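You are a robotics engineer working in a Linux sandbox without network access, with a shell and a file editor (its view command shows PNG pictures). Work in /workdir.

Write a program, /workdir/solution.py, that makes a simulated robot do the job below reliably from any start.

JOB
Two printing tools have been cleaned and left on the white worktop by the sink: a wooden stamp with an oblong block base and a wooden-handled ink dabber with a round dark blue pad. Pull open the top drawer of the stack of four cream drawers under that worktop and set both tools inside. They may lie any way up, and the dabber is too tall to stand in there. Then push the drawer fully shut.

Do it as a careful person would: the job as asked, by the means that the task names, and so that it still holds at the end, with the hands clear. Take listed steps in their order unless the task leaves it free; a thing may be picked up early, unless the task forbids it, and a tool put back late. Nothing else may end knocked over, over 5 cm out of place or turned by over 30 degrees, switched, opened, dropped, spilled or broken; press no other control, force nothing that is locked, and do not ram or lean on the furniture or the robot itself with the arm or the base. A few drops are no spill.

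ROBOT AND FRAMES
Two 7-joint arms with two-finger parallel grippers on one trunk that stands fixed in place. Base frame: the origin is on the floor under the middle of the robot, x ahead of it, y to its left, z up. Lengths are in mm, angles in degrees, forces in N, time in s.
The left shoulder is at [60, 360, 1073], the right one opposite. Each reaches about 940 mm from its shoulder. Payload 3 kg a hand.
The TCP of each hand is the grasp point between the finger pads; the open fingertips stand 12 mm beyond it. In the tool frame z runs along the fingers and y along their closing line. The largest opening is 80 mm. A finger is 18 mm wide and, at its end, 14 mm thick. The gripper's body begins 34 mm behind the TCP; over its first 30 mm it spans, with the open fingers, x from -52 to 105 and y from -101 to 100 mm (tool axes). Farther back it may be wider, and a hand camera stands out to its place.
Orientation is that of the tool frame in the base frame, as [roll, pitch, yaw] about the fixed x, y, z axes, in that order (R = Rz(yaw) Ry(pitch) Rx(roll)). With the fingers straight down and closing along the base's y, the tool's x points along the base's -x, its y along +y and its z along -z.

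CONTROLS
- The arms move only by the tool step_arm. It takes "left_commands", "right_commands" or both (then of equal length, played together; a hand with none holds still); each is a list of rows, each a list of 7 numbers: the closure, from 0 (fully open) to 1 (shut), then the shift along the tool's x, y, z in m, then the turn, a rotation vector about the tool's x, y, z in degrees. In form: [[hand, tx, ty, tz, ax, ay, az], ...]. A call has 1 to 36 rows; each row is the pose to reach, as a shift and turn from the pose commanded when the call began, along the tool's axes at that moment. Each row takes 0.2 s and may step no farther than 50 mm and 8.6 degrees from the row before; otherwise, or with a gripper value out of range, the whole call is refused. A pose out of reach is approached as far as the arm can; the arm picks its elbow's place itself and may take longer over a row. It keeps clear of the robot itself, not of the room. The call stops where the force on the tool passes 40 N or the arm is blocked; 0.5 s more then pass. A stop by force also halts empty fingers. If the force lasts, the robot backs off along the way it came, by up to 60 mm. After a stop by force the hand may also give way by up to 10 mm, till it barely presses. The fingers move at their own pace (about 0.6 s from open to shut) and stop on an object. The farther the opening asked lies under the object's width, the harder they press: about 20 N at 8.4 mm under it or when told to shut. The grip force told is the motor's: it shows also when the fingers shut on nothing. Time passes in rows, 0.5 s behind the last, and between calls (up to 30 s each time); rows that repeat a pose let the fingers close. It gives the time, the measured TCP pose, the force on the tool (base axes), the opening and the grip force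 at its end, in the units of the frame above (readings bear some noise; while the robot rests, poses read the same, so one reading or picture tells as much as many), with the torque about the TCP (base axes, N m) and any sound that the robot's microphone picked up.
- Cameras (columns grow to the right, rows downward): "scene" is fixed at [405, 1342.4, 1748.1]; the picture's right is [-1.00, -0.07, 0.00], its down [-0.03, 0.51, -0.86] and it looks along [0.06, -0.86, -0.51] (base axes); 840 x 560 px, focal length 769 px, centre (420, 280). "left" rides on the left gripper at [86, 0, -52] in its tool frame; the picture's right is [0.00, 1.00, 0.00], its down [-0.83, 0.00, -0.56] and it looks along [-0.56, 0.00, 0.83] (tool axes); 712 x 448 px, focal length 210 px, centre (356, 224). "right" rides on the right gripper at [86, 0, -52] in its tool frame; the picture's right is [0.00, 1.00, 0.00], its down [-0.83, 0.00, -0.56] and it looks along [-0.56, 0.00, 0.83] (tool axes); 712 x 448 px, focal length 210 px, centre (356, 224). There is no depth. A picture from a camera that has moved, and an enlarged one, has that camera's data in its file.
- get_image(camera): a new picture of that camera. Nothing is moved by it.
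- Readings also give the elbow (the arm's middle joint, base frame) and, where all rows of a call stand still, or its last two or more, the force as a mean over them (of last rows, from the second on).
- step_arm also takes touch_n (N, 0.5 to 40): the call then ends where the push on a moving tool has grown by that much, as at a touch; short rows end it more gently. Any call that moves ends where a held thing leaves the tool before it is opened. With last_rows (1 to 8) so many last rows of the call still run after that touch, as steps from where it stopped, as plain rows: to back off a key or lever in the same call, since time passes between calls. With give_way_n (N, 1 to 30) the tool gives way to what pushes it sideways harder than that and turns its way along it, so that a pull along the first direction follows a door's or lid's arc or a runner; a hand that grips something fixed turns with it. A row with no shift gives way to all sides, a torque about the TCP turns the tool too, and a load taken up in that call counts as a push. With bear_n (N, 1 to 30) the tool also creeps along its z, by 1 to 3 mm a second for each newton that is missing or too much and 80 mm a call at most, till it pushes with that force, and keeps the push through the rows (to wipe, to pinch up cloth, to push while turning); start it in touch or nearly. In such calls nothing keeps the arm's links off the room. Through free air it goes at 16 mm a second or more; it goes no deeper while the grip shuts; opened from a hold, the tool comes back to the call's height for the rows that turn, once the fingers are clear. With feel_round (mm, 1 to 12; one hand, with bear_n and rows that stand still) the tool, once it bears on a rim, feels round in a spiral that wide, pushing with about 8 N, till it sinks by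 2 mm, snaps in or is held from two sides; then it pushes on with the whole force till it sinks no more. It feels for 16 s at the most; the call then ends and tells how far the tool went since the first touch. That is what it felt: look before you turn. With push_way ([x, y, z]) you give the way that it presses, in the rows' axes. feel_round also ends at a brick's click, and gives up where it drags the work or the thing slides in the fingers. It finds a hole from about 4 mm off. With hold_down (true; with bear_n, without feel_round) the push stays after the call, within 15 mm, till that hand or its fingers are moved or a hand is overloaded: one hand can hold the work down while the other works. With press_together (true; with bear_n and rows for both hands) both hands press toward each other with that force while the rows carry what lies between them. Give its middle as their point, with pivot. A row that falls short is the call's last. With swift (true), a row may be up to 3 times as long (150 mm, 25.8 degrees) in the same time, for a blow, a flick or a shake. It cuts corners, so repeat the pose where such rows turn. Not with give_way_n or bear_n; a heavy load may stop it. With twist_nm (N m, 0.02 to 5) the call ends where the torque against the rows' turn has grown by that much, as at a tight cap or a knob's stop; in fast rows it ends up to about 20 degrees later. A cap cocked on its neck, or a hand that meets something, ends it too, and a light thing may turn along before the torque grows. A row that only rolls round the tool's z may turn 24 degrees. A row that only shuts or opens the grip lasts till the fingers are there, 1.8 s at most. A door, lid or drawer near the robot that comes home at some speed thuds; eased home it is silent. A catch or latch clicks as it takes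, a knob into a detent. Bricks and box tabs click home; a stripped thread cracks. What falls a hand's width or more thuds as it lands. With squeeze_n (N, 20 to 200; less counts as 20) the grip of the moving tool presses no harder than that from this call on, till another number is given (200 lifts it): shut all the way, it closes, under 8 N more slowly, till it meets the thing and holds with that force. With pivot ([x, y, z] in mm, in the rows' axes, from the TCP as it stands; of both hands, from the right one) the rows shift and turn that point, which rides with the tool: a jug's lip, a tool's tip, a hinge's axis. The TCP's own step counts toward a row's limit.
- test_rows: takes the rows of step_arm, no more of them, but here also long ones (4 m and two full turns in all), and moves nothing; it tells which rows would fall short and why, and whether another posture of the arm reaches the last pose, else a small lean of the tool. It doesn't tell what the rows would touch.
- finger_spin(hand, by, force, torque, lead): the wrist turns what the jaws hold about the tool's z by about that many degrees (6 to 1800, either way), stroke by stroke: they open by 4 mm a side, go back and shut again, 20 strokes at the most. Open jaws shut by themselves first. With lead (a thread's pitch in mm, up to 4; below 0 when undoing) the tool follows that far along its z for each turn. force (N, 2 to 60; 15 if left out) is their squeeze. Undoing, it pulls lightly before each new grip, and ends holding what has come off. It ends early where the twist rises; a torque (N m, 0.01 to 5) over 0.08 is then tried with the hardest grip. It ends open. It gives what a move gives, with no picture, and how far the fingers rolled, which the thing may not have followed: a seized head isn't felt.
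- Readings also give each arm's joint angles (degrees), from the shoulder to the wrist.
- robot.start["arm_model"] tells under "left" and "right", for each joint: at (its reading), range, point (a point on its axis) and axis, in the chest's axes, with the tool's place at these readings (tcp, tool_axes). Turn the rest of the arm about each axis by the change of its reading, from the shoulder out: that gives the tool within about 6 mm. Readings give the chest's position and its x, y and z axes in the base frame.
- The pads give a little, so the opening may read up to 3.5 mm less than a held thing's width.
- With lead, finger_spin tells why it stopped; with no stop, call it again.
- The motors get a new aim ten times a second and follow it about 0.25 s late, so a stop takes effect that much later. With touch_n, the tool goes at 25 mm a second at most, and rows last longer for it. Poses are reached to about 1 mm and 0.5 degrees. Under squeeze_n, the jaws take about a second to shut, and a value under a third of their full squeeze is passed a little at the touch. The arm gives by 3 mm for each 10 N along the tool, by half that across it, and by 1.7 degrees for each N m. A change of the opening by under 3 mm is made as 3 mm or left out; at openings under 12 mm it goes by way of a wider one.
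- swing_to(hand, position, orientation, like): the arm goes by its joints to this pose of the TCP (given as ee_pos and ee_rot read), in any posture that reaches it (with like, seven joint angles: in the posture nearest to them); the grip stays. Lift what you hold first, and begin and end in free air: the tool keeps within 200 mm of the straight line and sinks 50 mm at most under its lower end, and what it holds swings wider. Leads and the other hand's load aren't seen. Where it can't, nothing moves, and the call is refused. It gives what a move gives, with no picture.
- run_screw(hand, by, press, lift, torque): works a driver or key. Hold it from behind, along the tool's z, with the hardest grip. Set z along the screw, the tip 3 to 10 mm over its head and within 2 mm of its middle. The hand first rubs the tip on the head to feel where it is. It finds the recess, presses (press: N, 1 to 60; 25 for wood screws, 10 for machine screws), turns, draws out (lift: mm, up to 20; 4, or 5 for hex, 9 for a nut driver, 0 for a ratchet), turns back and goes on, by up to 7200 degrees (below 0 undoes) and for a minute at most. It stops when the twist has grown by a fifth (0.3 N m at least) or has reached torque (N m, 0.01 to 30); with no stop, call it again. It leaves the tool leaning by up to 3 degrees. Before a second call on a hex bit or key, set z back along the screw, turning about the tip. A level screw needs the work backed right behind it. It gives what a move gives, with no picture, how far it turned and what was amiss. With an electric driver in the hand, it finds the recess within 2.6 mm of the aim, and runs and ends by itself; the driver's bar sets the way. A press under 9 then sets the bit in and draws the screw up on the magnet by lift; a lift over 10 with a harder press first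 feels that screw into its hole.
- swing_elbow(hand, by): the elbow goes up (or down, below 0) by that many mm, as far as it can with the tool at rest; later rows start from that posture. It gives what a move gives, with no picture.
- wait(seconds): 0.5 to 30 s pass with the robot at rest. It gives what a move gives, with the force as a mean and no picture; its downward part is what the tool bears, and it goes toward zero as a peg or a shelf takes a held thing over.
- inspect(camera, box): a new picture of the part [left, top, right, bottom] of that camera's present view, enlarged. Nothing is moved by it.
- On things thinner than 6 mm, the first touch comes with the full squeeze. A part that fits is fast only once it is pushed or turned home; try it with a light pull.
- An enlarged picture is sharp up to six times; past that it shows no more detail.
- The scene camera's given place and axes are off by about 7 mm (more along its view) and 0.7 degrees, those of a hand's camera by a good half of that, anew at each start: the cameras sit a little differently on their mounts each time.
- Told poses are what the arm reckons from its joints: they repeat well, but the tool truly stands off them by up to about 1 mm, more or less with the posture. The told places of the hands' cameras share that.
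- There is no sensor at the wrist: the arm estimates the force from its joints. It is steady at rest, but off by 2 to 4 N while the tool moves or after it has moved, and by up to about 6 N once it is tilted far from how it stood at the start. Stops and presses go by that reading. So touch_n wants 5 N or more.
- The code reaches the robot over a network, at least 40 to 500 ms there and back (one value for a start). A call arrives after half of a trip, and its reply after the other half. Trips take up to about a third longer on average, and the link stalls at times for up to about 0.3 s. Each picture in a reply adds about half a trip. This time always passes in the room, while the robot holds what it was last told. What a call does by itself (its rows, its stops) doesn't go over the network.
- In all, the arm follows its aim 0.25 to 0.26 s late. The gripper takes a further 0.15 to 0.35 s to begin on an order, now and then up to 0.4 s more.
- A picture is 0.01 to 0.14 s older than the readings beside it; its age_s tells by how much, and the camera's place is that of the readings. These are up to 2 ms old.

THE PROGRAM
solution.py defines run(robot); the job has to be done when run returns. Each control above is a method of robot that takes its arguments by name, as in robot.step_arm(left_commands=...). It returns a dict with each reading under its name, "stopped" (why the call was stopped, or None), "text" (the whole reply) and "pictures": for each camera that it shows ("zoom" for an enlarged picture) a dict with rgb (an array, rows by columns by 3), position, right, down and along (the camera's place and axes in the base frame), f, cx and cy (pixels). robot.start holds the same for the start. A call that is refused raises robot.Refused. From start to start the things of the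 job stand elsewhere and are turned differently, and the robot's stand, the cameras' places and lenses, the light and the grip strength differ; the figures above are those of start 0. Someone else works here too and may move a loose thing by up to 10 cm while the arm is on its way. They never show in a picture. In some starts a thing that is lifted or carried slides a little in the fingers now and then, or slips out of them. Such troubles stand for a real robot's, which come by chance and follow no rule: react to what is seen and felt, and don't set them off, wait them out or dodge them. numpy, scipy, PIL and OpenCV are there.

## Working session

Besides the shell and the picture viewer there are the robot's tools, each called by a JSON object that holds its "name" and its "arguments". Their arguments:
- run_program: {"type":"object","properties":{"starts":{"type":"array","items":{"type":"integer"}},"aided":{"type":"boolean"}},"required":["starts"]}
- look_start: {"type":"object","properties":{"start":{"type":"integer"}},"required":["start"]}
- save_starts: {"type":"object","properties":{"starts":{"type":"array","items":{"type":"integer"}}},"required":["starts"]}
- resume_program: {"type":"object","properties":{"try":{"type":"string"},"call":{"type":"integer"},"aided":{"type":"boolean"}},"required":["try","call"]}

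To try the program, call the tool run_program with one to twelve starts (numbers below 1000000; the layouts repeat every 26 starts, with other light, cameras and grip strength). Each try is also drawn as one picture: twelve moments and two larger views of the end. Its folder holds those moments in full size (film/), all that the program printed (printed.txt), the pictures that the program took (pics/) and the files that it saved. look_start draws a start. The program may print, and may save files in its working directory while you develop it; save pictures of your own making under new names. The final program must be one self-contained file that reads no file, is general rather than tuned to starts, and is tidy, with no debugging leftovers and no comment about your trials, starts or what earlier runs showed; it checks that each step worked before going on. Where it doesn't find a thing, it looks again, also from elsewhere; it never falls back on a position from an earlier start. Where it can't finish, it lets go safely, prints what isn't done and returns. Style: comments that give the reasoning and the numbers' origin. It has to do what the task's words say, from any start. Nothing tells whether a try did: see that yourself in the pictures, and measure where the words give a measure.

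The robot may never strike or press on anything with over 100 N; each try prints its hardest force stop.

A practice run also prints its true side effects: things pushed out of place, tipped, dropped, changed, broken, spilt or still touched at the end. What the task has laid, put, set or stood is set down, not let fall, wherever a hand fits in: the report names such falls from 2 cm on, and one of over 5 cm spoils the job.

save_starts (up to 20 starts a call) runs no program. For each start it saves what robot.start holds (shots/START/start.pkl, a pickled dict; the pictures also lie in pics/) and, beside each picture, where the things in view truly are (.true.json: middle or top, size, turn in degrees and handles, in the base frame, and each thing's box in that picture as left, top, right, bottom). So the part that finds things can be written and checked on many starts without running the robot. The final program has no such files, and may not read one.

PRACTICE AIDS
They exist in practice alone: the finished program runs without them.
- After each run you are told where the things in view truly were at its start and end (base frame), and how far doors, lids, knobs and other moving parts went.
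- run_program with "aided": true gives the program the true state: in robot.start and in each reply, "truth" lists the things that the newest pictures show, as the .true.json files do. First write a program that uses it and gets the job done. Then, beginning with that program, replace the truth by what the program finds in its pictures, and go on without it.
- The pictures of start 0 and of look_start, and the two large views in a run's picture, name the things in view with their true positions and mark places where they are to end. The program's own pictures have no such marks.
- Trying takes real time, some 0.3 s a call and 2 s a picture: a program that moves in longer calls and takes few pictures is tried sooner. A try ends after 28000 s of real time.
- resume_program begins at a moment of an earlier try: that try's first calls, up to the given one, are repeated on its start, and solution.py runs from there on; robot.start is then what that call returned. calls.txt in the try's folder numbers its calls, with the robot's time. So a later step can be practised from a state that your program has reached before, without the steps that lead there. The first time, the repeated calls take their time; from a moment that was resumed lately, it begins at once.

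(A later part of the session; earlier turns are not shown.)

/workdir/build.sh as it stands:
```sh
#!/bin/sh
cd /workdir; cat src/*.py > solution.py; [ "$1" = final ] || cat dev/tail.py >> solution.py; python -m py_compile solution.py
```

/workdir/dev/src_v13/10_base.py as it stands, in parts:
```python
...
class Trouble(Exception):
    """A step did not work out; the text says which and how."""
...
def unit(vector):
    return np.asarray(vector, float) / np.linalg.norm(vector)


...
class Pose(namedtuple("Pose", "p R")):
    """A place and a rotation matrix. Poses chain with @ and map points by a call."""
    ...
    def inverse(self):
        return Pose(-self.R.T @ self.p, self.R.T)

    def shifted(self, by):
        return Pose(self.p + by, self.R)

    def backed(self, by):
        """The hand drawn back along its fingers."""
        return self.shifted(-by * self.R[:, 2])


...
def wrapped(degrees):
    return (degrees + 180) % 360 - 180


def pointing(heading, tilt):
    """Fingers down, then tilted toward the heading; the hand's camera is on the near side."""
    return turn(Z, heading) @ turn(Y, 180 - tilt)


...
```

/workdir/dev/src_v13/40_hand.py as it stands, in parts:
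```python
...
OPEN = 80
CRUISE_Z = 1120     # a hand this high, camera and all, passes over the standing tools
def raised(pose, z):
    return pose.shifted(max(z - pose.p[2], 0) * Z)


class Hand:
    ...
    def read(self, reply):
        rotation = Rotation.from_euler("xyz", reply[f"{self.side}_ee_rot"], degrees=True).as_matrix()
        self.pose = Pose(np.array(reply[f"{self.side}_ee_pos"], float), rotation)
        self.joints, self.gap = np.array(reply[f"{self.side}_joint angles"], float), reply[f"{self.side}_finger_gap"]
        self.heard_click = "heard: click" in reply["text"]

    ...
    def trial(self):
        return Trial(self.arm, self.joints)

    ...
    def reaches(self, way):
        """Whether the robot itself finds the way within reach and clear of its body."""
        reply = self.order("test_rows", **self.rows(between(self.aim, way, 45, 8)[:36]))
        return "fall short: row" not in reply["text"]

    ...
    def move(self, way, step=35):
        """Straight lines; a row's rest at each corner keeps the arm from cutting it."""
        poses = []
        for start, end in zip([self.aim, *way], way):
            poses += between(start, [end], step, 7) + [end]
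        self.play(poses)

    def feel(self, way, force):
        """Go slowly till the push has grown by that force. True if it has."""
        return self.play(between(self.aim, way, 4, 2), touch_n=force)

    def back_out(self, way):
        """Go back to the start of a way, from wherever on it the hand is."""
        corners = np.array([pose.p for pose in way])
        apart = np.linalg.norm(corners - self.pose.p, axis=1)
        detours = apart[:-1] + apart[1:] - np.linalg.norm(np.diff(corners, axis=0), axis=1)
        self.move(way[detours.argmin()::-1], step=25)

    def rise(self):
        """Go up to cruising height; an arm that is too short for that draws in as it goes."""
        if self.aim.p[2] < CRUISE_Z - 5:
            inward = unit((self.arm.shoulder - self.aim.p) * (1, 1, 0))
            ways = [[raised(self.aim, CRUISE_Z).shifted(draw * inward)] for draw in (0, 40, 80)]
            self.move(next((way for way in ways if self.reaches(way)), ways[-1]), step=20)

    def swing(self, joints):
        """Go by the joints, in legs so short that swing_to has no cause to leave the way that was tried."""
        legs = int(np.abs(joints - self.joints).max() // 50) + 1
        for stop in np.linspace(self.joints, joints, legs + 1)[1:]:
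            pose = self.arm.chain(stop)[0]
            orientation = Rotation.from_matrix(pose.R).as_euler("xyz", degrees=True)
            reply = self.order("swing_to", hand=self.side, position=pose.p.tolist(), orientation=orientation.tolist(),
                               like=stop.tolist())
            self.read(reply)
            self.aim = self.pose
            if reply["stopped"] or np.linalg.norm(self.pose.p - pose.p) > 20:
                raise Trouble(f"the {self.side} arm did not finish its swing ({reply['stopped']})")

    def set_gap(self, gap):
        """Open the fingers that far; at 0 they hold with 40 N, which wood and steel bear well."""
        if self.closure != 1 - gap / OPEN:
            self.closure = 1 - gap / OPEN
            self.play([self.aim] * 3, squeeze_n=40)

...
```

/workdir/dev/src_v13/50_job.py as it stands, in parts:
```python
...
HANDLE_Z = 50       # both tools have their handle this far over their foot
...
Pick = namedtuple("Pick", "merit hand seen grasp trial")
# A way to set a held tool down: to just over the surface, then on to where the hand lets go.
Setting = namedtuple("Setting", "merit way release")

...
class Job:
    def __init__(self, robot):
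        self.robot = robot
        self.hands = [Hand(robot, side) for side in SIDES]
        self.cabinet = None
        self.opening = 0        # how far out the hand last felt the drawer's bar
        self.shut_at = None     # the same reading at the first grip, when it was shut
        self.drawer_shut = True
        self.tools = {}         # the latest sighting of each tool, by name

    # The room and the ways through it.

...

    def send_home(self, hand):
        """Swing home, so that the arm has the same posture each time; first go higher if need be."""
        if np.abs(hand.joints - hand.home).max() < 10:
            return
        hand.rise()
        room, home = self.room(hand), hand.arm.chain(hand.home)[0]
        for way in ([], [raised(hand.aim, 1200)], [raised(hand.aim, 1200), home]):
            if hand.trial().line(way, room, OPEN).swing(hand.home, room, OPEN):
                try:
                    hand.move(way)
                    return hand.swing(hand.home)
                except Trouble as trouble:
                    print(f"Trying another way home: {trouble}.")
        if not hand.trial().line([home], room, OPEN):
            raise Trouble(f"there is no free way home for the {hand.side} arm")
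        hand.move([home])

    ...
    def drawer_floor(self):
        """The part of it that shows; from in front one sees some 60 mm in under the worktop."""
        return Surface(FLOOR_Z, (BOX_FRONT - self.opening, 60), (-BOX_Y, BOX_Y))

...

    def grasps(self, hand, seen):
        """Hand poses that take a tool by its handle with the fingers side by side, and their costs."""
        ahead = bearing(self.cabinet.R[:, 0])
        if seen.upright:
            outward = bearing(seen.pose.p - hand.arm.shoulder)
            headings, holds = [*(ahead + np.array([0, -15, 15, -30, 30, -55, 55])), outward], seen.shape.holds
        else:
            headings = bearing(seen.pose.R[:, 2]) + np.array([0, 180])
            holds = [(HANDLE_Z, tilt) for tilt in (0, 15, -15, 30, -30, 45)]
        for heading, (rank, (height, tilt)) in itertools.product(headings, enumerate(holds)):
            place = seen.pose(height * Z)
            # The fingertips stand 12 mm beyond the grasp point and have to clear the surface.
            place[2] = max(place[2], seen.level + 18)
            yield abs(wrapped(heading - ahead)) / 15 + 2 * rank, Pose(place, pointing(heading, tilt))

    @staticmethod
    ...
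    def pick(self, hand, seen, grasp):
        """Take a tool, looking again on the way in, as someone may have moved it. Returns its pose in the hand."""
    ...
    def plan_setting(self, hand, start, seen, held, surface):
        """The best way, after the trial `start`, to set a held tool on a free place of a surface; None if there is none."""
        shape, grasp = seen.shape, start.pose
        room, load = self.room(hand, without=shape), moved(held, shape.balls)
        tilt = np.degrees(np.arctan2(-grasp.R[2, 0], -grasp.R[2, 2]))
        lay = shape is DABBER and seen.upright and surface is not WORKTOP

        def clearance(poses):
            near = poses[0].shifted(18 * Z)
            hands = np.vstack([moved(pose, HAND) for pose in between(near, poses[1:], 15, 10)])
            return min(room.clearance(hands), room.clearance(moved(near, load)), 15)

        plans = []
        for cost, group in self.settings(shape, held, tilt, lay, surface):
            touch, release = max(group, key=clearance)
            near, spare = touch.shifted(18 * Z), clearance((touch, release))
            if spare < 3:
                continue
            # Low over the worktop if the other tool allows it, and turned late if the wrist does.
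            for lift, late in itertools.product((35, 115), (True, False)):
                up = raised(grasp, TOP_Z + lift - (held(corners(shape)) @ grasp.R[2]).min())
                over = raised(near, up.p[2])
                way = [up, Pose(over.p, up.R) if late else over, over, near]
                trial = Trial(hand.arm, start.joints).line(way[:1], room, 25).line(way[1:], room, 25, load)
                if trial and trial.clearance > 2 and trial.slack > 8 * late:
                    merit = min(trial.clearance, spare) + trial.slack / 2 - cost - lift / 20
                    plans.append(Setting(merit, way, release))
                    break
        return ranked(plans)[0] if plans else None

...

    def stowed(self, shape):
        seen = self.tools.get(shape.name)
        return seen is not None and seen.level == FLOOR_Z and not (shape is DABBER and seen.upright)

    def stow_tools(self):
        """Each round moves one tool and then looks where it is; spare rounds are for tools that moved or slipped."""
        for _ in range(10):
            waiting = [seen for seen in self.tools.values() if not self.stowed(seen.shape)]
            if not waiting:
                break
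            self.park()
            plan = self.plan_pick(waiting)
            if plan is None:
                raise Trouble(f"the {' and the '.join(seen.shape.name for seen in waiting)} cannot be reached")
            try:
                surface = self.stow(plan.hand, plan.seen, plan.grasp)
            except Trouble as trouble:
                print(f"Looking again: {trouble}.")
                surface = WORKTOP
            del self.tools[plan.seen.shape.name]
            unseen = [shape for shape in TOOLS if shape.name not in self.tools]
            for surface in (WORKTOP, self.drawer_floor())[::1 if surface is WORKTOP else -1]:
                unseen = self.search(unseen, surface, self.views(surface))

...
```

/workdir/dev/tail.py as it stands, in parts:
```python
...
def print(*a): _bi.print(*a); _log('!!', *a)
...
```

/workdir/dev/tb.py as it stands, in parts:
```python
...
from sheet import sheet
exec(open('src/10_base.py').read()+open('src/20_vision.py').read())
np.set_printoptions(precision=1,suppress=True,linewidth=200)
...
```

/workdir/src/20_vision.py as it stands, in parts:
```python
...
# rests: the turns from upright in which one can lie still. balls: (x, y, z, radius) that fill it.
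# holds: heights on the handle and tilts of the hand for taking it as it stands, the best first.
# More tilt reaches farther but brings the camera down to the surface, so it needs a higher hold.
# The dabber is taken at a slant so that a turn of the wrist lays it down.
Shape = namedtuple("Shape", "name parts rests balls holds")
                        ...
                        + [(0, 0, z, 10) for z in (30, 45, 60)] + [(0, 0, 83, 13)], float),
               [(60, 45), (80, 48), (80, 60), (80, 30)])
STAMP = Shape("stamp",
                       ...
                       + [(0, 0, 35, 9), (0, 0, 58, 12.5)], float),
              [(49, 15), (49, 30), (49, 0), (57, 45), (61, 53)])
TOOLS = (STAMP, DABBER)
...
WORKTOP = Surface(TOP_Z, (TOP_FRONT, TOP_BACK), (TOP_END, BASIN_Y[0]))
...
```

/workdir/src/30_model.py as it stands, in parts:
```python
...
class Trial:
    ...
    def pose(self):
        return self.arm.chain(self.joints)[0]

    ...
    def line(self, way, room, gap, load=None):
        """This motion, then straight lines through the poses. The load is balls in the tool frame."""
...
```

```bash
cd /workdir; ls -d runs/*start15 runs/*start18 runs/*start20 2>/dev/null; ls runs | tr '\n' ' '; tail -n +45 dev/o1.txt; for d in runs/*start15 runs/*start18; do echo $d; ls $d $d/film | tr '\n' ' '; echo; head -c 2500 $d/printed.txt; done
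```

```text
runs/003_start15
runs/004_start15
runs/004_start18
runs/005_start15
runs/005_start18
runs/006_start15
runs/006_start18
runs/007_start15
runs/007_start18
003_start0 003_start15 004_start15 004_start18 005_start15 005_start18 006_start15 006_start18 007_start15 007_start18 008_start10 009_start0 010_start0 010_start1 010_start2 010_start3 010_start4 010_start5 011_start0 011_start1 011_start5 011_start6 011_start7 011_start8 012_start10 012_start11 012_start12 012_start13 012_start14 012_start16 012_start17 012_start19 012_start21 012_start22 012_start23 012_start9 013_start11 013_start13 013_start21 013_start24 013_start25 013_start26 013_start28 013_start9 11 homes [330. 400.] [ 330. -400.] 48 left (40, 0, 44) [  9. -11.  48. 134. -60.  40.  12.] 300 m16 3.4s
     ink dabber left 17 [244. 188. 970.] h0 t45 -> (34, 35, '[-139.  -85.  787.] h0 t-25') 4.2s
     stamp left 13 [331. 216. 959.] h-15 t30 -> (13, 35, '[-60.  85. 815.] h-30 t30') 3.5s
     shut 5 left (0, -10, 44) [-33.  32. 103. 130. -95.  65.  23.] 0 m13 1.1s
12 homes [330. 400.] [ 330. -400.] 140 left (0, 0, 44) [ 13. -21.  38. 143. -58.  32.   8.] 300 m17 6.3s
     stamp left 22 [ 31. 129. 959.] h0 t15 -> (23, 35, '[-60. -85. 815.] h0 t15') 4.2s
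     ink dabber right 18 [121.   7. 970.] h0 t45 -> (29, 35, '[-100.   85.  787.] h0 t-15') 1.9s
     shut 12 left (-40, 0, 44) [-46.  38. 115. 138. -92.  77.  20.] 0 m12 2.2s
runs/003_start15
runs/003_start15: calls.txt film film.png pics printed.txt solution.py  runs/003_start15/film: 00_0s.png 01_0s.png 02_0s.png 03_5s.png 04_5s.png 05_5s.png 06_5s.png 07_5s.png 08_5s.png 09_5s.png 10_5s.png 11_5s.png 
Traceback (most recent call last):
  File "solution.py", line 79, in run
    b.move(h,[(np.r_[pre[:2],1100],R),(np.r_[pre[:2],1000],Rh(50)),(pre+60*Z,Rh(30)),(pre,Rh(15))],tag='pre')
    ~~~~~~^^^^^^^^^^^^^^^^^^^^^^^^^^^^^^^^^^^^^^^^^^^^^^^^^^^^^^^^^^^^^^^^^^^^^^^^^^^^^^^^^^^^^^^^^^^^^^^^^^^
  File "solution.py", line 53, in move
    s.last=s.r.step_arm(**{h+'_commands':s.enc(h,poses[i:i+20])},**kw)
           ~~~~~~~~~~~~^^^^^^^^^^^^^^^^^^^^^^^^^^^^^^^^^^^^^^^^^^^^^^^
Refused: row 1 steps farther than a row can; nothing moved
runs/004_start15
runs/004_start15: at.pkl calls.txt film film.png in1.pkl in2.pkl in3.pkl open_s.pkl open_s2.pkl pics pre.pkl pre_s.pkl printed.txt solution.py  runs/004_start15/film: 00_0s.png 01_5s.png 02_6s.png 03_12s.png 04_18s.png 05_24s.png 06_24s.png 07_30s.png 08_32s.png 09_38s.png 10_43s.png 11_43s.png 
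pre left 4.8 [272.3, -310.0, 1045.5] [157.4, 13.2, 105.8] F [0.7, 0.4, 2.0] gap 79.9 0.2 q [60.2, 24.2, 20.0, 94.3, -38.3, 57.0, 26.0] el [135.0, 171.9, 1329.1] STOP None
    err [-1.000e-01  4.000e-01  2.405e+02]
grip left 8.0 [272.3, -310.0, 1045.4] [157.5, 13.2, 105.8] F [0.7, 0.4, 2.0] gap 40.0 0.0 q [60.2, 24.3, 20.0, 94.3, -38.3, 57.1, 26.0] el [135.0, 171.9, 1329.1] STOP None
in left 12.5 [329.9, -310.9, 975.4] [157.5, 13.2, 105.9] F [-1.0, 0.3, 1.1] gap 40.0 0.1 q [57.8, 31.4, 16.8, 93.5, -41.8, 49.6, 25.8] el [163.0, 151.0, 1302.0] STOP None
    err [ -6.1  63.1 170.4]
grip left 15.0 [329.3, -311.1, 975.8] [157.5, 13.2, 105.8] F [-0.6, 0.1, 1.1] gap 0.0 16.8 q [57.8, 31.4, 16.8, 93.5, -41.8, 49.5, 25.8] el [163.0, 151.0, 1302.0] STOP None
grip left 16.5 [329.3, -311.1, 975.8] [157.5, 13.2, 105.8] F [-0.6, 0.2, 1.1] gap 0.0 16.2 q [57.8, 31.4, 16.8, 93.5, -41.8, 49.5, 25.8] el [163.0, 151.0, 1302.0] STOP None
pull25 left 18.4 [313.6, -310.3, 995.0] [162.4, 13.2, 105.9] F [-0.5, -0.6, -1.8] gap 0.0 16.5 q [55.4, 29.0, 19.9, 94.8, -36.2, 49.4, 21.9] el [162.0, 162.0, 1312.1] STOP None
    err [ -4.7  46.  190. ]
pull50 left 20.3 [297.5, -310.8, 1014.3] [167.4, 13.2, 105.6] F [-0.2, 0.2, -0.6] gap 0.0 16.5 q [52.9, 27.0, 23.1, 95.6, -30.2, 49.3, 17.6] el [161.0, 171.9, 1320.1] STOP None
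    err [ -3.1  27.8 209.3]
pull75 left 22.2 [281.1, -310.5, 1034.3] [172.3, 13.4, 105.9] F [1.5, 0.3, 0.1] gap 0.0 16.4 q [50.6, 25.0, 26.1, 96.2, -24.2, 49.8, 14.0] el [159.1, 182.2, 1328.0] STOP None
    err [ -1.9  10.5 229.3]
pull100 left 24.1 [265.5, -309.7, 1053.2] [177.5, 13.0, 106.0] F [0.6, 0.0, 0.6] gap 0.0 16.6 q [48.1, 23.4, 29.2, 96.2, -17.7, 51.1, 10.1] el [157.9, 190.0, 1334.0] STOP None
    err [ 2.000e-01 -6.400e+00  2.482e+02]
pull125 left 25.9 [249.6, -309.7, 1072.6] [177.5, 13.1, 106.0] F [1.4, 0.5, -0.5] gap 0.0 16.6 q [48.7, 21.6, 30.0, 95.9, -16.9, 53.1, 10.8] el [150.1, 194.9, 1340.0] STOP None
    err [  2.  -24.1 267.6]
pull150 left 27.7 [236.4, -309.7, 1089.4] [177.5, 13.0, 106.0] F [0.1, 1.1, -0.6] gap 0.0 16.6 q [49.3, 20.4, 30.6, 95.2, -16.4, 55.1, 11.5] el [143.1, 199.2, 1345.0] STOP None
    err [  6.5 -41.8 284.4]
pull175 left 28.8 [236.6, -309.8, 1089.5] [177.5, 13.1, 106.0] F [0.1, 1.1, -0.4] gap 0.0 16.4 q [49.3, 20.4, 30.6, 95.2, -16.4, 55.0, 11.5] el [143.1, 199.2, 1345.0] STOP None
    err [ 24.3 -59.5 284.5]
pull200 left 29.9 [236.6, -309.8, 1089.5] [177.5, 13.1, 106.0] F [0.1, 1.1, -0.4] gap 0.0 16.0 q [49.3, 20.4, 30.6, 95.2, runs/005_start15
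runs/005_start15: calls.txt film film.png open_s.pkl pics printed.txt solution.py  runs/005_start15/film: 00_0s.png 01_6s.png 02_6s.png 03_12s.png 04_17s.png 05_17s.png 06_23s.png 07_23s.png 08_28s.png 09_31s.png 10_31s.png 11_32s.png 
park right 3.4 [335.8, -728.0, 1280.2] [179.9, -0.2, 89.7] F [0.9, 1.5, -0.2] gap 79.9 0.0 q [-41.0, -16.8, -10.0, 105.7, -2.7, 91.0, 39.6] el [39.8, -362.0, 1398.9] STOP None
    err [-0.2 -0.4  0.2]
pre left 6.5 [272.2, -310.2, 1090.8] [177.8, 3.9, 168.4] F [0.6, 0.7, 1.0] gap 79.9 0.1 q [60.5, 29.4, 17.8, 75.6, -13.5, 76.9, 67.8] el [148.1, 152.9, 1310.0] STOP None
    err [-2.000e-01  2.000e-01  2.858e+02]
grip left 8.5 [272.3, -310.1, 1090.9] [177.8, 3.9, 168.4] F [0.6, 0.7, 1.0] gap 40.0 0.2 q [60.5, 29.4, 17.8, 75.6, -13.5, 76.9, 67.8] el [148.1, 152.9, 1310.0] STOP None
in left 9.6 [272.3, -310.1, 1090.9] [177.8, 3.9, 168.4] F [0.5, 0.8, 1.0] gap 40.0 0.0 q [60.5, 29.4, 17.8, 75.6, -13.5, 76.9, 67.8] el [148.1, 152.9, 1310.0] STOP None
    err [-63.7  63.9 285.9]
grip left 11.7 [272.3, -310.1, 1090.9] [177.8, 3.9, 168.4] F [0.5, 0.8, 1.0] gap 0.0 16.4 q [60.5, 29.4, 17.8, 75.6, -13.5, 76.9, 67.8] el [148.1, 152.9, 1310.0] STOP None
grip left 13.2 [272.3, -310.1, 1090.9] [177.8, 3.9, 168.4] F [0.5, 0.8, 1.0] gap 0.0 16.2 q [60.5, 29.4, 17.8, 75.6, -13.5, 76.9, 67.8] el [148.1, 152.9, 1310.0] STOP None
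pull25 left 15.1 [269.4, -316.9, 1115.3] [-177.2, 3.9, 168.3] F [0.4, 0.5, -0.8] gap 0.0 16.4 q [59.2, 27.1, 18.8, 76.8, -11.2, 73.4, 66.8] el [146.1, 162.9, 1319.1] STOP None
    err [-48.9  39.4 310.3]
pull50 left 17.0 [266.3, -323.5, 1139.2] [-172.3, 4.1, 168.2] F [0.1, 0.9, -0.9] gap 0.0 16.8 q [58.0, 24.9, 19.7, 78.0, -9.0, 69.8, 65.8] el [144.0, 172.9, 1327.1] STOP None
    err [-34.3  15.1 334.2]
pull75 left 18.9 [263.4, -331.5, 1162.6] [-167.5, 3.9, 168.1] F [0.1, 0.0, 0.0] gap 0.0 16.2 q [56.9, 23.5, 20.7, 78.2, -6.4, 66.9, 64.6] el [142.9, 179.0, 1332.1] STOP None
    err [-19.6 -10.5 357.6]
pull100 left 20.8 [259.9, -337.6, 1186.0] [-162.4, 3.9, 168.5] F [0.4, 0.1, -0.1] gap 0.0 16.1 q [55.7, 21.7, 21.6, 79.2, -3.8, 63.1, 63.8] el [140.8, 188.0, 1338.0] STOP None
    err [ -5.4 -34.3 381. ]
pull125 left 22.7 [256.8, -344.3, 1209.5] [-162.5, 3.9, 168.4] F [0.8, 1.1, 0.1] gap 0.0 16.7 q [57.0, 23.4, 21.7, 73.1, -4.6, 67.4, 64.6] el [141.0, 179.1, 1331.9] STOP None
    err [  9.2 -58.7 404.5]
pull150 left 24.5 [253.3, -351.6, 1234.4] [-162.4, 3.9, 168.5] F [0.4, 0.3, 1.0] gap 0.0 16.6 q [58.6, 26.0, 21.6, 65.7, -5.7, 72.3, 65.5] el [142.1, 167.0, 1324.0] STOP None
    err [ 23.4 -83.7 429.4]
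pull175 left 26.4 [250.8, -358.4, 1257.4] [-162.5, 3.9, 168.4] F [1.3, 0.8, -0.1] gap 0.0 16.7 q [60.7, 29.5, 21.4, 56.7, -7.0, 77.8, 66.1] el [143.1, 150.runs/006_start15
runs/006_start15: calls.txt film film.png pics printed.txt solution.py  runs/006_start15/film: 00_0s.png 01_0s.png 02_0s.png 03_8s.png 04_8s.png 05_8s.png 06_8s.png 07_8s.png 08_8s.png 09_10s.png 10_10s.png 11_10s.png 
    NOTE right joints allow a turn about the tool's z of: [80.0, -300.0]
park right 3.4 [335.8, -728.0, 1280.2] F [0.9, 1.5, -0.2] gap 79.9 q [-41, -16, -10, 105, -2, 91, 39]
None
swing left 8.5 [403.6, -221.7, 1005.4] F [-0.9, 0.3, 0.8] gap 79.9 q [-20, 89, 85, 120, -163, 35, -7]
    NOTE left hand out of reach, approached as far as the arm can: row 1 (row 1: joint 2, 5 at its end (1 is at the shoulder); short by 22.0 mm and 1.0 degrees)
    NOTE left joints allow a turn about the tool's z of: [190.0, -130.0]
pre left 9.8 [403.8, -221.8, 986.9] F [-0.4, 1.2, 3.3] gap 79.9 q [-20, 98, 85, 120, -163, 36, -16]
runs/007_start15
runs/007_start15: calls.txt film film.png open_s.pkl pics printed.txt solution.py  runs/007_start15/film: 00_0s.png 01_0s.png 02_8s.png 03_8s.png 04_16s.png 05_16s.png 06_21s.png 07_21s.png 08_25s.png 09_25s.png 10_26s.png 11_26s.png 
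    NOTE right joints allow a turn about the tool's z of: [80.0, -300.0]
park right 3.4 [336.2, -727.5, 1279.6] F [0.8, 1.5, 0.0] gap 79.9 q [-41, -16, -10, 105, -2, 91, 39]
[  61.64603199   27.63209497    1.83191889  119.13710656 -147.22868972
   45.84469281   69.98563902]
swing left 8.0 [403.1, -222.3, 904.9] F [-0.4, 1.2, 1.8] gap 79.9 q [59, 27, 3, 119, -147, 46, 69]
    NOTE left joints allow a turn about the tool's z of: [340.0, -80.0]
pre left 9.8 [346.7, -278.7, 804.4] F [1.4, 1.1, 1.1] gap 79.9 q [63, 44, 8, 108, -142, 55, 66]
grip left 11.9 [346.6, -278.7, 804.6] F [1.2, 0.6, 1.2] gap 40.0 q [63, 44, 8, 108, -142, 55, 67]
    NOTE left joints allow a turn about the tool's z of: [330.0, -80.0]
in left 15.5 [367.8, -341.8, 805.1] F [-0.6, 1.8, 1.7] gap 40.0 q [64, 52, 7, 92, -139, 49, 60]
grip left 17.6 [367.5, -341.9, 805.1] F [-0.5, 2.3, 2.2] gap 11.9 q [64, 52, 7, 92, -139, 49, 60]
    NOTE left joints allow a turn about the tool's z of: [360.0, -110.0]
pull25 left 19.6 [351.1, -325.5, 806.0] F [3.3, 1.1, 2.8] gap 11.9 q [61, 48, 9, 95, -129, 38, 50]
    NOTE left joints allow a turn about the tool's z of: [250.0, -90.0]
pull50 left 21.5 [333.6, -307.8, 807.0] F [4.0, -3.3, 3.1] gap 11.9 q [59, 45, 10, 97, -112, 29, 34]
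    NOTE left joints allow a turn about the tool's z of: [340.0, -120.0]
pull75 left 23.4 [316.2, -290.6, 806.9] F [4.5, -1.9, 5.4] gap 11.6 q [59, 42, 10, 102, -115, 30, 38]
    NOTE left joints allow a turn about the tool's z of: [340.0, -120.0]
    NOTE stopped in row 1 (left hand): the force on the tool changed by as much as was asked; the commanded pose now lies on the row's line, as far along as the tool got
pull100 left 25.0 [309.4, -283.7, 807.2] F [1.7, 0.0, 5.8] gap 11.6 q [60, 41, 11, 104, -115, 31, 39]
runs/004_start18
runs/004_start18: at.pkl calls.txt film film.png in1.pkl in2.pkl in3.pkl open_s.pkl open_s2.pkl pics pre.pkl pre_s.pkl printed.txt solution.py  runs/004_start18/film: 00_0s.png 01_3s.png 02_3s.png 03_8s.png 04_8s.png 05_11s.png 06_11s.png 07_16s.png 08_16s.png 09_16s.png 10_16s.png 11_17s.png 

pre left 2.1 [368.7, -190.6, 1133.6] [-175.0, -0.9, -177.3] F [0.3, 2.6, 0.5] gap 80.1 0.1 q [48.1, 10.4, 12.7, 97.1, 0.9, 68.6, 63.0] el [137.0, 245.9, 1369.0] STOP stopped in row 8 (right hand): the force on the tool passed its limit at 60 N (the readings are from after the stop) (hand on the other arm); the commanded pose is now the measured one
    err [ 61.3  84.8 328.6]
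grip left 4.6 [370.9, -189.1, 1135.0] [-177.9, -0.2, -178.7] F [0.7, -2.0, -0.9] gap 40.0 0.1 q [48.8, 11.9, 12.6, 94.4, -1.5, 72.2, 62.9] el [140.9, 239.9, 1366.0] STOP None

in left 6.0 [371.1, -189.8, 1130.5] [-177.9, 1.1, -179.9] F [0.4, 0.8, -0.4] gap 40.0 0.1 q [48.9, 11.8, 12.8, 95.4, -2.7, 70.7, 62.3] el [139.9, 240.1, 1365.8] STOP stopped in row 1 (left hand): the force on the tool changed by as much as was asked (hand on the other arm); the commanded pose now lies on the row's line, as far along as the tool got
    err [1.000e-01 1.492e+02 3.255e+02]
grip left 8.1 [371.1, -189.7, 1130.6] [-178.0, 0.8, 180.0] F [0.0, 1.1, -0.2] gap 0.0 20.6 q [48.9, 11.9, 12.8, 95.1, -2.5, 71.1, 62.1] el [141.0, 240.0, 1366.0] STOP None
grip left 9.4 [371.1, -189.7, 1130.6] [-178.0, 0.8, 180.0] F [0.0, 1.1, -0.2] gap 0.0 20.1 q [48.9, 11.9, 12.8, 95.1, -2.5, 71.1, 62.1] el [141.0, 240.0, 1366.0] STOP None

pull25 left 10.8 [374.6, -192.5, 1125.3] [-177.7, 2.8, 177.5] F [1.5, 0.3, 0.5] gap 0.0 20.2 q [49.0, 11.9, 12.9, 96.3, -4.2, 68.8, 60.3] el [140.0, 239.0, 1366.0] STOP stopped in row 2 (left hand): the force on the tool changed by as much as was asked (hand on the other arm); the commanded pose now lies on the row's line, as far along as the tool got
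    err [ 21.3 128.8 320.3]
time_s: 10.8
left_ee_pos: [374.6, -192.5, 1125.3]
left_ee_rot: [-177.7, 2.8, 177.5]
left_force: [1.5, 0.3, 0.5]
left_torque: [0.14, 0.26, 0.0]
left_finger_gap: 0.0
left_gripper_force: 20.2
left_joint angles: [49.0, 11.9, 12.9, 96.3, -4.2, 68.8, 60.3]
left_elbow: [140.0, 239.0, 1366.0]
right_ee_pos: [352.2, -391.5, 1143.4]
right_ee_rot: [179.0, 0.3, -179.9]
right_force: [0.4, 0.3, -1.2]
right_torque: [0.0, -0.02, 0.13]
right_finger_gap: 80.1
right_gripper_force: 0.0
right_joint angles: [-1.2, -49.8, -4.2, 150.4, -2.3, 79.2, -3.5]
right_elbow: [-128.0, -362.1, 1339.9]
left joints allow a turn about the tool's z of: [270.0, -60.0]
chest position: [-0.1, 0.0, 1073.1]
chest axes: [[1.0, 0.0, 0.0], [0.0, 1.0, 0.0], [0.0, 0.0, 1.0]]
stops so far: 1, the hardest at 60 N
stopped in row 2 (left hand): the force on the tool cruns/005_start18
runs/005_start18: calls.txt film film.png open_s.pkl pics printed.txt solution.py  runs/005_start18/film: 00_0s.png 01_8s.png 02_8s.png 03_14s.png 04_21s.png 05_21s.png 06_26s.png 07_26s.png 08_31s.png 09_31s.png 10_31s.png 11_31s.png 
park right 3.2 [370.2, -692.9, 1280.3] [179.8, 0.1, 89.9] F [0.4, 1.3, -0.9] gap 80.1 0.0 q [-30.7, -18.1, -13.2, 106.7, -4.0, 90.7, 46.8] el [32.1, -365.0, 1397.9] STOP None
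    err [-0.8 -0.3  0.3]
pre left 8.1 [307.8, -275.5, 1043.8] [156.8, 13.1, 103.7] F [-1.6, 0.0, 1.6] gap 80.1 0.0 q [56.7, 19.4, 18.2, 101.9, -37.6, 51.4, 21.5] el [137.0, 196.0, 1344.9] STOP None
    err [ 4.000e-01 -1.000e-01  2.388e+02]
grip left 9.8 [307.7, -275.6, 1043.9] [156.8, 13.1, 103.8] F [-1.6, 0.1, 1.6] gap 40.0 0.1 q [56.7, 19.4, 18.2, 101.9, -37.5, 51.4, 21.5] el [137.0, 196.0, 1344.9] STOP None
in left 14.1 [365.6, -277.5, 975.0] [156.8, 13.1, 103.8] F [-1.2, 1.0, 0.7] gap 40.0 0.1 q [54.5, 27.6, 15.0, 99.8, -41.7, 44.3, 21.6] el [168.8, 171.0, 1315.9] STOP None
    err [ -5.4  61.5 170. ]
grip left 16.0 [365.6, -277.4, 974.9] [156.8, 13.1, 103.8] F [-1.1, 1.0, 0.7] gap 0.0 20.3 q [54.5, 27.6, 15.0, 99.8, -41.7, 44.3, 21.6] el [168.8, 171.0, 1315.9] STOP None
grip left 17.2 [365.6, -277.4, 974.9] [156.8, 13.1, 103.8] F [-1.2, 1.1, 0.7] gap 0.0 20.8 q [54.5, 27.6, 15.0, 99.8, -41.7, 44.2, 21.6] el [168.8, 171.0, 1315.9] STOP None
pull25 left 19.0 [349.4, -276.7, 994.4] [161.8, 13.4, 103.5] F [-1.1, 0.4, -1.0] gap 0.0 20.6 q [51.8, 25.0, 18.3, 101.3, -35.1, 43.9, 16.5] el [166.1, 183.2, 1325.8] STOP None
    err [ -3.9  44.6 189.4]
pull50 left 20.7 [332.9, -277.0, 1013.2] [166.6, 13.0, 103.5] F [0.4, -0.5, 0.4] gap 0.0 20.3 q [49.5, 23.0, 21.6, 101.7, -28.4, 45.4, 11.6] el [163.1, 193.0, 1334.1] STOP None
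    err [ -2.7  26.6 208.2]
pull75 left 22.4 [316.5, -276.2, 1032.1] [171.5, 13.3, 103.8] F [-0.8, -1.0, 0.3] gap 0.0 20.0 q [47.1, 20.8, 24.6, 102.5, -21.6, 46.1, 7.4] el [158.9, 203.1, 1342.0] STOP None
    err [ -1.5   9.8 227.1]
pull100 left 24.1 [300.5, -274.8, 1051.0] [176.6, 13.3, 103.6] F [0.2, -0.7, -0.6] gap 0.0 20.7 q [44.5, 18.9, 27.7, 102.7, -14.4, 47.6, 2.5] el [155.0, 212.1, 1348.0] STOP None
    err [ 2.00e-01 -6.50e+00  2.46e+02]
pull125 left 25.8 [284.9, -274.3, 1070.6] [176.6, 13.3, 103.6] F [1.0, -1.8, -0.7] gap 0.0 20.3 q [45.0, 16.7, 28.6, 102.7, -13.4, 49.6, 3.1] el [146.0, 219.1, 1355.0] STOP None
    err [  2.3 -23.7 265.6]
pull150 left 27.5 [268.1, -273.6, 1089.2] [176.6, 13.3, 103.6] F [0.7, 0.0, -0.2] gap 0.0 20.3 q [45.5, 14.7, 29.4, 102.6, -12.6, 51.6, 3.9] el [136.0, 225.1, 1360.0] STOP None
    err [  3.2 -40.7 284.2]
pull175 left 28.4 [264.5, -274.1, 1094.6] [176.6, 13.3, 103.6] F [1.7, 0.0, -0.9] gap 0.0 20.5 q [45.6, 14.4, 29.5, 102.3runs/006_start18
runs/006_start18: calls.txt film film.png pics printed.txt solution.py  runs/006_start18/film: 00_0s.png 01_0s.png 02_0s.png 03_8s.png 04_8s.png 05_8s.png 06_8s.png 07_8s.png 08_8s.png 09_10s.png 10_10s.png 11_10s.png 
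    NOTE right joints allow a turn about the tool's z of: [70.0, -310.0]
park right 3.2 [370.2, -692.9, 1280.3] F [0.4, 1.3, -0.9] gap 80.1 q [-30, -18, -13, 106, -4, 90, 46]
None
swing left 7.9 [438.1, -186.9, 1004.6] F [-0.5, -0.4, 2.5] gap 80.1 q [8, 21, 46, 120, 163, 29, 92]
    NOTE left hand out of reach, approached as far as the arm can: row 7 (row 7: joint 5 at its end (1 is at the shoulder); short by 15.0 mm and 0.0 degrees)
    NOTE left joints allow a turn about the tool's z of: [270.0, -90.0]
pre left 10.4 [392.5, -233.0, 804.9] F [1.8, -0.7, 2.8] gap 80.1 q [-3, 78, 61, 111, 164, 38, 37]
runs/007_start18
runs/007_start18: calls.txt film film.png open_s.pkl pics printed.txt solution.py  runs/007_start18/film: 00_0s.png 01_0s.png 02_8s.png 03_8s.png 04_14s.png 05_14s.png 06_20s.png 07_20s.png 08_25s.png 09_25s.png 10_25s.png 11_25s.png 
    NOTE right joints allow a turn about the tool's z of: [70.0, -310.0]
park right 3.2 [370.2, -692.9, 1280.3] F [0.4, 1.3, -0.9] gap 80.1 q [-30, -18, -13, 106, -4, 90, 46]
[ 5.86441839e+01  2.60239885e+01 -1.32183075e-01  1.21552584e+02
 -1.53950858e+02  4.48955274e+01  7.45785147e+01]
swing left 7.7 [438.0, -187.7, 905.0] F [-1.4, 1.2, 1.1] gap 80.1 q [57, 26, 1, 121, -153, 45, 73]
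    NOTE left joints allow a turn about the tool's z of: [350.0, -70.0]
pre left 9.4 [381.0, -243.2, 805.2] F [-1.3, 2.1, 1.5] gap 80.1 q [62, 42, 5, 112, -147, 55, 71]
grip left 11.1 [380.9, -243.3, 805.3] F [-1.2, 1.7, 1.4] gap 40.0 q [62, 42, 5, 112, -147, 55, 71]
    NOTE left joints allow a turn about the tool's z of: [360.0, -80.0]
in left 14.5 [402.4, -306.5, 804.4] F [-1.1, 2.6, 0.6] gap 40.0 q [61, 50, 6, 97, -144, 49, 65]
grip left 16.4 [402.4, -306.5, 804.4] F [-0.9, 2.0, 0.4] gap 11.8 q [61, 50, 6, 97, -144, 49, 65]
    NOTE left joints allow a turn about the tool's z of: [350.0, -110.0]
pull25 left 18.1 [386.7, -291.0, 805.4] F [1.1, -1.4, 0.0] gap 11.8 q [59, 46, 7, 98, -134, 36, 55]
    NOTE left joints allow a turn about the tool's z of: [330.0, -120.0]
pull50 left 19.8 [368.9, -273.2, 806.3] F [1.2, -3.2, 1.4] gap 11.8 q [58, 43, 6, 100, -120, 25, 41]
    NOTE left joints allow a turn about the tool's z of: [330.0, -120.0]
pull75 left 21.5 [351.0, -255.1, 806.5] F [0.3, -1.6, 0.4] gap 11.8 q [58, 40, 7, 106, -122, 27, 44]
    NOTE left joints allow a turn about the tool's z of: [330.0, -120.0]
pull100 left 23.2 [333.7, -237.6, 806.3] F [1.7, -2.9, 2.4] gap 11.8 q [60, 37, 6, 110, -124, 28, 47]
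    NOTE left joints allow a turn about the tool's z of: [330.0, -120.0]
    NOTE stopped in row 1 (left hand): the force on the tool changed by as much as was asked; the commanded pose now lies on the row's line, as far along as the tool got
pull125 left 24.5 [333.9, -237.8, 806.4] F [-0.5, 0.3, 4.5] gap 11.8 q [60, 37, 6, 110, -123, 28, 47]
```

View /workdir/runs/007_start15/film.png

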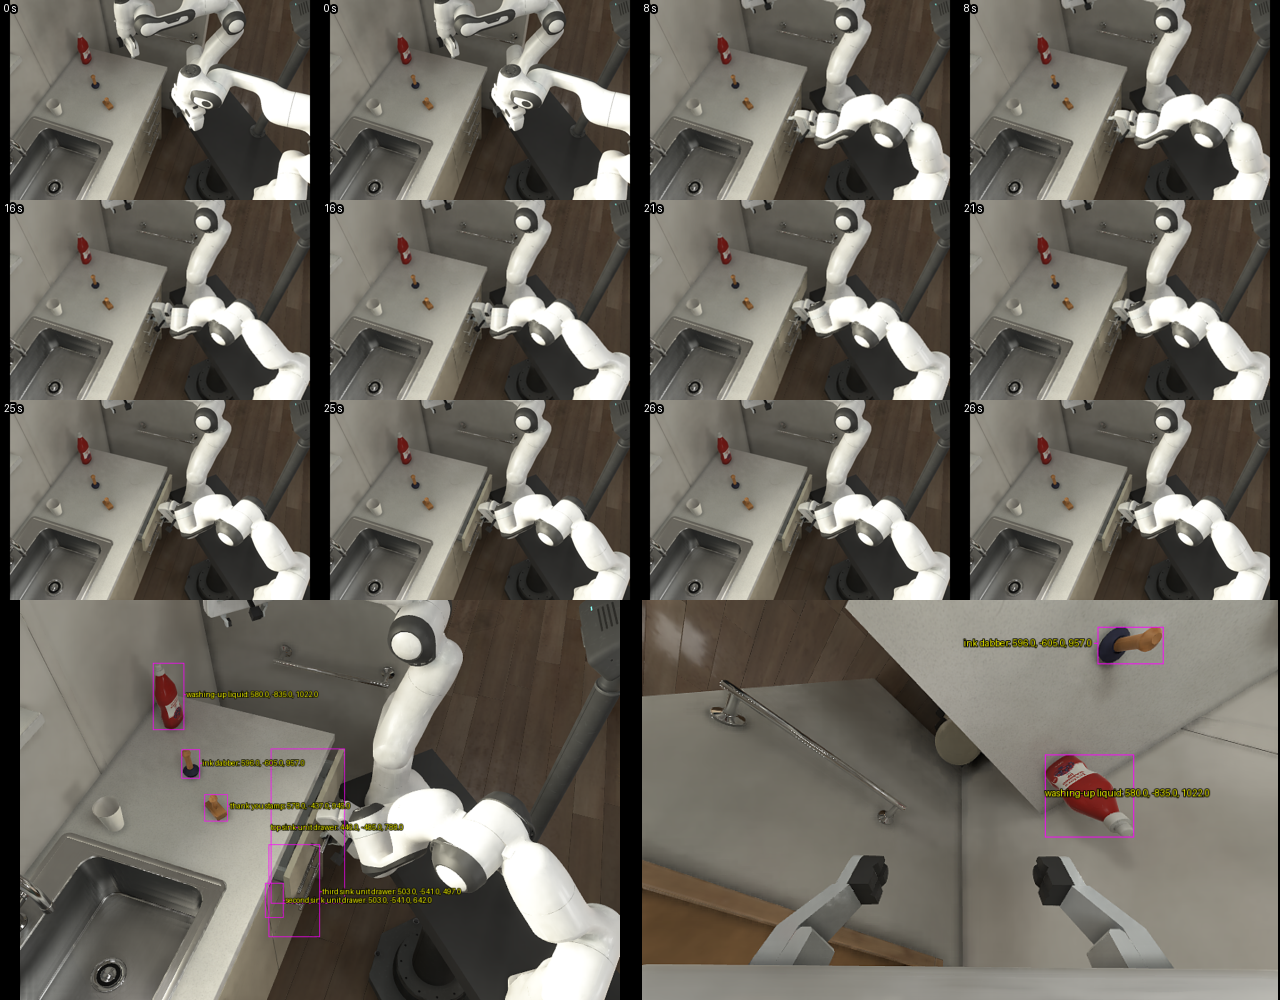

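```bash
cd /workdir; python - <<'E'
p='src/40_hand.py'; s=open(p).read()
a=s.index("    def rise(self):"); b=s.index("    def swing(self, joints):")
s=s[:a]+s[b:]
open(p,'w').write(s)

p='src/20_vision.py'; s=open(p).read()
s=s.replace('''# holds: heights on the handle and tilts of the hand for taking it as it stands, the best first.
# More tilt reaches farther but brings the camera down to the surface, so it needs a higher hold.
# The dabber is taken at a slant so that a turn of the wrist lays it down.''','''# holds: height on the handle, tilt of the hand and mm short of the handle's middle, for taking it
# as it stands, the best first. More tilt reaches farther but brings the camera down to the
# surface, so it needs a higher hold; the last is by the fingertips, at the arm's full stretch.
# The dabber is taken at a slant so that a turn of the wrist lays it down.''')
s=s.replace("[(60, 45), (80, 48), (80, 60), (80, 30)])","[(60, 45, 0), (80, 48, 0), (80, 60, 0), (80, 30, 0), (87, 62, 8)])")
s=s.replace("[(49, 15), (49, 30), (49, 0), (57, 45), (61, 53)])","[(49, 15, 0), (49, 30, 0), (49, 0, 0), (57, 45, 0), (61, 53, 0), (64, 56, 8)])")
open(p,'w').write(s)

p='src/50_job.py'; s=open(p).read()
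s=s.replace('''        self.tools = {}         # the latest sighting of each tool, by name
''','''        self.tools = {}         # the latest sighting of each tool, by name
        self.failed = []        # (hand, pose) of the grasps and settings that went wrong
''')
s=s.replace('''    def send_home(self, hand):''','''    def rise(self, hand, without=None):
        """Go up to cruising height, drawing in as far as the arm's length or the other arm calls for."""
        if hand.aim.p[2] < CRUISE_Z - 5:
            room, inward = self.room(hand, without=without), unit((hand.arm.shoulder - hand.aim.p) * (1, 1, 0))
            ways = [[raised(hand.aim, CRUISE_Z).shifted(draw * inward)] for draw in (0, 40, 80, 120)]
            ways.sort(key=lambda way: not hand.trial().line(way, room, hand.gap))
            hand.move(next((way for way in ways if hand.reaches(way)), ways[0]), step=20)

    def send_home(self, hand):''')
s=s.replace('''        hand.rise()
        room, home''','''        self.rise(hand)
        room, home''')
s=s.replace('''            hand.rise()
            hand.set_gap(OPEN)''','''            self.rise(hand, seen.shape)
            hand.set_gap(OPEN)''')
s=s.replace('''            holds = [(HANDLE_Z, tilt) for tilt in (0, 15, -15, 30, -30, 45)]
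        for heading, (rank, (height, tilt)) in itertools.product(headings, enumerate(holds)):''','''            holds = [(HANDLE_Z, tilt, 0) for tilt in (0, 15, -15, 30, -30, 45)]
        for heading, (rank, (height, tilt, short)) in itertools.product(headings, enumerate(holds)):''')
s=s.replace('''            yield abs(wrapped(heading - ahead)) / 15 + 2 * rank, Pose(place, pointing(heading, tilt))
''','''            grasp = Pose(place, pointing(heading, tilt)).backed(short)
            yield abs(wrapped(heading - ahead)) / 15 + 2 * rank + self.distrust(hand, grasp), grasp
''')
s=s.replace('''    def grasps(self, hand, seen):''','''    def distrust(self, hand, pose):
        """The cost of a pose for being like ones that went wrong, so that the next try differs."""
        steps = [pose.inverse() @ other for who, other in self.failed if who is hand]
        return 15 * sum(np.linalg.norm(s.p) < 30 and Rotation.from_matrix(s.R).magnitude() < np.radians(12) for s in steps)

    def grasps(self, hand, seen):''')
s=s.replace('''merit = min(trial.clearance, spare) + trial.slack / 2 - cost - lift / 20
''','''merit = min(trial.clearance, spare) + trial.slack / 2 - cost - lift / 20 - self.distrust(hand, release)
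''')
open(p,'w').write(s)
E
grep -n "def stow(self" -A36 src/50_job.py | head -5
```

```text
416:    def stow(self, hand, seen, grasp):
417-        """Move a tool into the drawer, or first nearer if the grip that reaches it doesn't suit. Returns the surface."""
418-        try:
419-            held = self.pick(hand, seen, grasp)
420-            way = [hand.aim]
```

```bash
cd /workdir; python - <<'E'
p='src/50_job.py'; s=open(p).read()
a=s.index("    def stow(self, hand, seen, grasp):"); b=s.index("    def stowed(self, shape):")
s=s[:a]+'''    def put(self, hand, seen, held):
        """Set a held tool into the drawer, or first nearer if the grip that reached it doesn't suit. Returns the surface."""
        for surface in (self.drawer_floor(), WORKTOP):
            plan = self.plan_setting(hand, hand.trial(), seen, held, surface)
            if plan:
                break
        else:
            raise Trouble(f"there is no way to set the {seen.shape.name} down")
        taken = hand.aim
        try:
            hand.move(plan.way[:1], step=12)
            hand.move(plan.way[1:], step=20)
            if not hand.holds:
                raise Trouble(f"the {seen.shape.name} slipped out of the fingers")
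            hand.feel([plan.release], plan.force)
        except Trouble:
            if hand.holds:
                # Never let it fall: put it back where it was taken.
                self.failed.append((hand, plan.release))
                hand.back_out([taken.shifted(18 * Z), *plan.way])
                hand.feel([taken], 8)
            raise
        return surface

    def stow(self, hand, seen, grasp):
        """Take a tool, set it down and let go. Returns the surface on which to look for it first."""
        try:
            return self.put(hand, seen, self.pick(hand, seen, grasp))
        except Trouble as trouble:
            print(f"Looking again: {trouble}.")
            self.failed.append((hand, grasp))
            return WORKTOP
        finally:
            if hand.closure == 1:
                hand.set_gap(50)
            self.rise(hand, seen.shape)
            hand.set_gap(OPEN)

'''+s[b:]
s=s.replace('''            try:
                surface = self.stow(plan.hand, plan.seen, plan.grasp)
            except Trouble as trouble:
                print(f"Looking again: {trouble}.")
                surface = WORKTOP
''','''            surface = self.stow(plan.hand, plan.seen, plan.grasp)
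''')
s=s.replace('''# A way to set a held tool down: to just over the surface, then on to where the hand lets go.
Setting = namedtuple("Setting", "merit way release")''','''# A way to set a held tool down: to just over the surface, then on to where the hand lets go,
# unless it meets that force before.
Setting = namedtuple("Setting", "merit way release force")''')
s=s.replace('''                    plans.append(Setting(merit, way, release))''','''                    # The dabber turns in the fingers under about 10 N.
                    plans.append(Setting(merit, way, release, 18 if lay else 8))''')
open(p,'w').write(s)
p='dev/tp2.py'; s=open(p).read()
open(p,'w').write(s)
E
./build.sh; export OMP_NUM_THREADS=1; (python dev/tp2.py 13 14 16 17 19 > dev/o1.txt 2>&1 &) ; python dev/tp2.py 21 22 23 24 25 > dev/o2.txt 2>&1; sleep 5; cat dev/o1.txt dev/o2.txt | cut -c1-130
```

```text
13 homes [330. 400.] [ 330. -400.] 54 left (0, 0, 44) [ 16. -19.  46. 139. -54.  40.  12.] 300 m17 4.0s
     ink dabber right 18 [247. -43. 970.] h0 t45 -> (34, 35, '[-139.  -85.  787.] h0 t-25') 5.1s
     stamp left 18 [357. 231. 959.] h0 t30 -> (21, 35, '[-60. -85. 815.] h0 t30') 3.8s
     shut 10 left (0, 0, 44) [-32.  44. 113. 136. -93.  90.  24.] 0 m14 1.7s
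14 homes [330. 400.] [ 330. -340.] 71 right (0, 0, 44) [ 22. -27.  36. 148. -52.  35.   8.] 300 m17 5.5s
     stamp left 22 [142. 126. 959.] h0 t15 -> (23, 35, '[-60. -85. 815.] h0 t15') 5.7s
     ink dabber right 18 [179. -46. 970.] h0 t45 -> (34, 35, '[-139.   85.  787.] h0 t-25') 2.5s
     shut 13 right (-40, 0, 44) [-41.  46. 118. 141. -92.  88.  24.] 0 m13 2.4s
16 homes [330. 400.] [ 330. -400.] 103 left (0, 0, 44) [ 12. -17.  42. 139. -59.  35.  10.] 300 m17 6.1s
     ink dabber right 17 [243. -23. 970.] h0 t45 -> (34, 35, '[-139.  -85.  787.] h0 t-25') 5.3s
     stamp left 18 [264.  84. 959.] h0 t30 -> (20, 35, '[-60. -85. 815.] h0 t30') 4.0s
     shut 11 left (0, 0, 44) [-45.  38. 114. 137. -92.  77.  21.] 0 m13 2.1s
17 homes [330. 400.] [ 330. -400.] 101 left (0, 0, 30) [  5.  -6.  48. 131. -79.  42.  23.] 300 m22 5.5s
     stamp left 21 [122. 202. 959.] h0 t15 -> (23, 35, '[-60. -85. 815.] h0 t15') 6.1s
     ink dabber right 18 [146. -85. 970.] h0 t45 -> (30, 35, '[-139.   85.  787.] h0 t-25') 2.5s
     shut 13 left (0, 0, 30) [ 37.  -4.  18. 131. -81.  45.  24.] 0 m16 2.7s
19 homes [330. 400.] [ 330. -400.] 64 left (0, 0, 44) [ 19. -23.  41. 144. -53.  38.  10.] 300 m17 4.8s
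     stamp left 22 [ 87. 181. 959.] h0 t15 -> (23, 35, '[-60. -85. 815.] h0 t15') 5.2s
     ink dabber right 19 [149. -56. 970.] h0 t45 -> (34, 35, '[-139.   85.  787.] h0 t-25') 2.3s
     shut 14 left (0, 0, 44) [-39.  45. 117. 140. -92.  88.  24.] 0 m14 2.1s
21 homes [330. 400.] [ 330. -400.] 177 left (0, 0, 30) [  6. -14.  42. 138. -78.  34.  23.] 300 m22 7.0s
     stamp left 20 [194.  60. 959.] h0 t15 -> (19, 35, '[-60.  85. 815.] h0 t15') 5.5s
     ink dabber right 18 [103.  -4. 970.] h0 t45 -> (30, 35, '[-139.  -85.  787.] h0 t-25') 2.4s
     shut 37 left (0, 0, 30) [ 39. -11.  11. 138. -84.  40.  24.] 0 m16 4.2s
22 homes [330. 400.] [ 330. -400.] 104 left (0, 0, 44) [ 11. -17.  42. 139. -59.  35.  10.] 300 m17 6.0s
     stamp right 22 [ 48. -33. 959.] h0 t15 -> (23, 35, '[-60. -85. 815.] h0 t15') 5.1s
     ink dabber right 17 [  68. -221.  970.] h-30 t45 -> (34, 35, '[-139.   85.  787.] h0 t-25') 2.2s
     shut 11 left (0, 0, 44) [-45.  38. 114. 137. -92.  77.  21.] 0 m13 2.2s
23 homes [330. 400.] [ 330. -400.] 101 left (0, 0, 30) [  5.  -6.  48. 131. -79.  42.  23.] 300 m22 5.7s
     stamp left 20 [197. 274. 959.] h0 t15 -> (23, 35, '[-60. -85. 815.] h0 t15') 6.3s
     ink dabber right 18 [163. -36. 970.] h0 t45 -> (29, 35, '[-138.   85.  787.] h0 t-25') 2.5s
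     shut 13 left (0, 0, 30) [ 37.  -4.  18. 131. -81.  45.  24.] 0 m16 2.7s
24 homes [330. 400.] [ 330. -340.] 77 right (0, 0, 44) [ 21. -27.  36. 148. -52.  35.   8.] 300 m17 5.4s
     stamp left 21 [232.  67. 959.] h0 t15 -> (23, 35, '[-60. -85. 815.] h0 t15') 5.6s
     ink dabber right 18 [ 207. -135.  970.] h0 t45 -> (34, 35, '[-138.   85.  787.] h0 t-25') 2.4s
     shut 14 right (-40, 0, 44) [-41.  46. 118. 141. -92.  88.  24.] 0 m13 2.1s
25 homes [330. 400.] [ 330. -400.] 94 left (0, -10, 30) [ -1. -15.  46. 137. -61.  58.  32.] 300 m21 3.7s
     stamp left 23 [ 40.  94. 959.] h0 t15 -> (22, 35, '[-75. -85. 815.] h-30 t15') 5.4s
     ink dabber right 16 [  84. -224.  970.] h0 t45 -> (32, 35, '[-159.   85.  787.] h0 t-35') 2.6s
     shut 22 left (0, -10, 30) [-56.  37. 116. 139. -89.  99.  41.] 0 m17 2.4s
```

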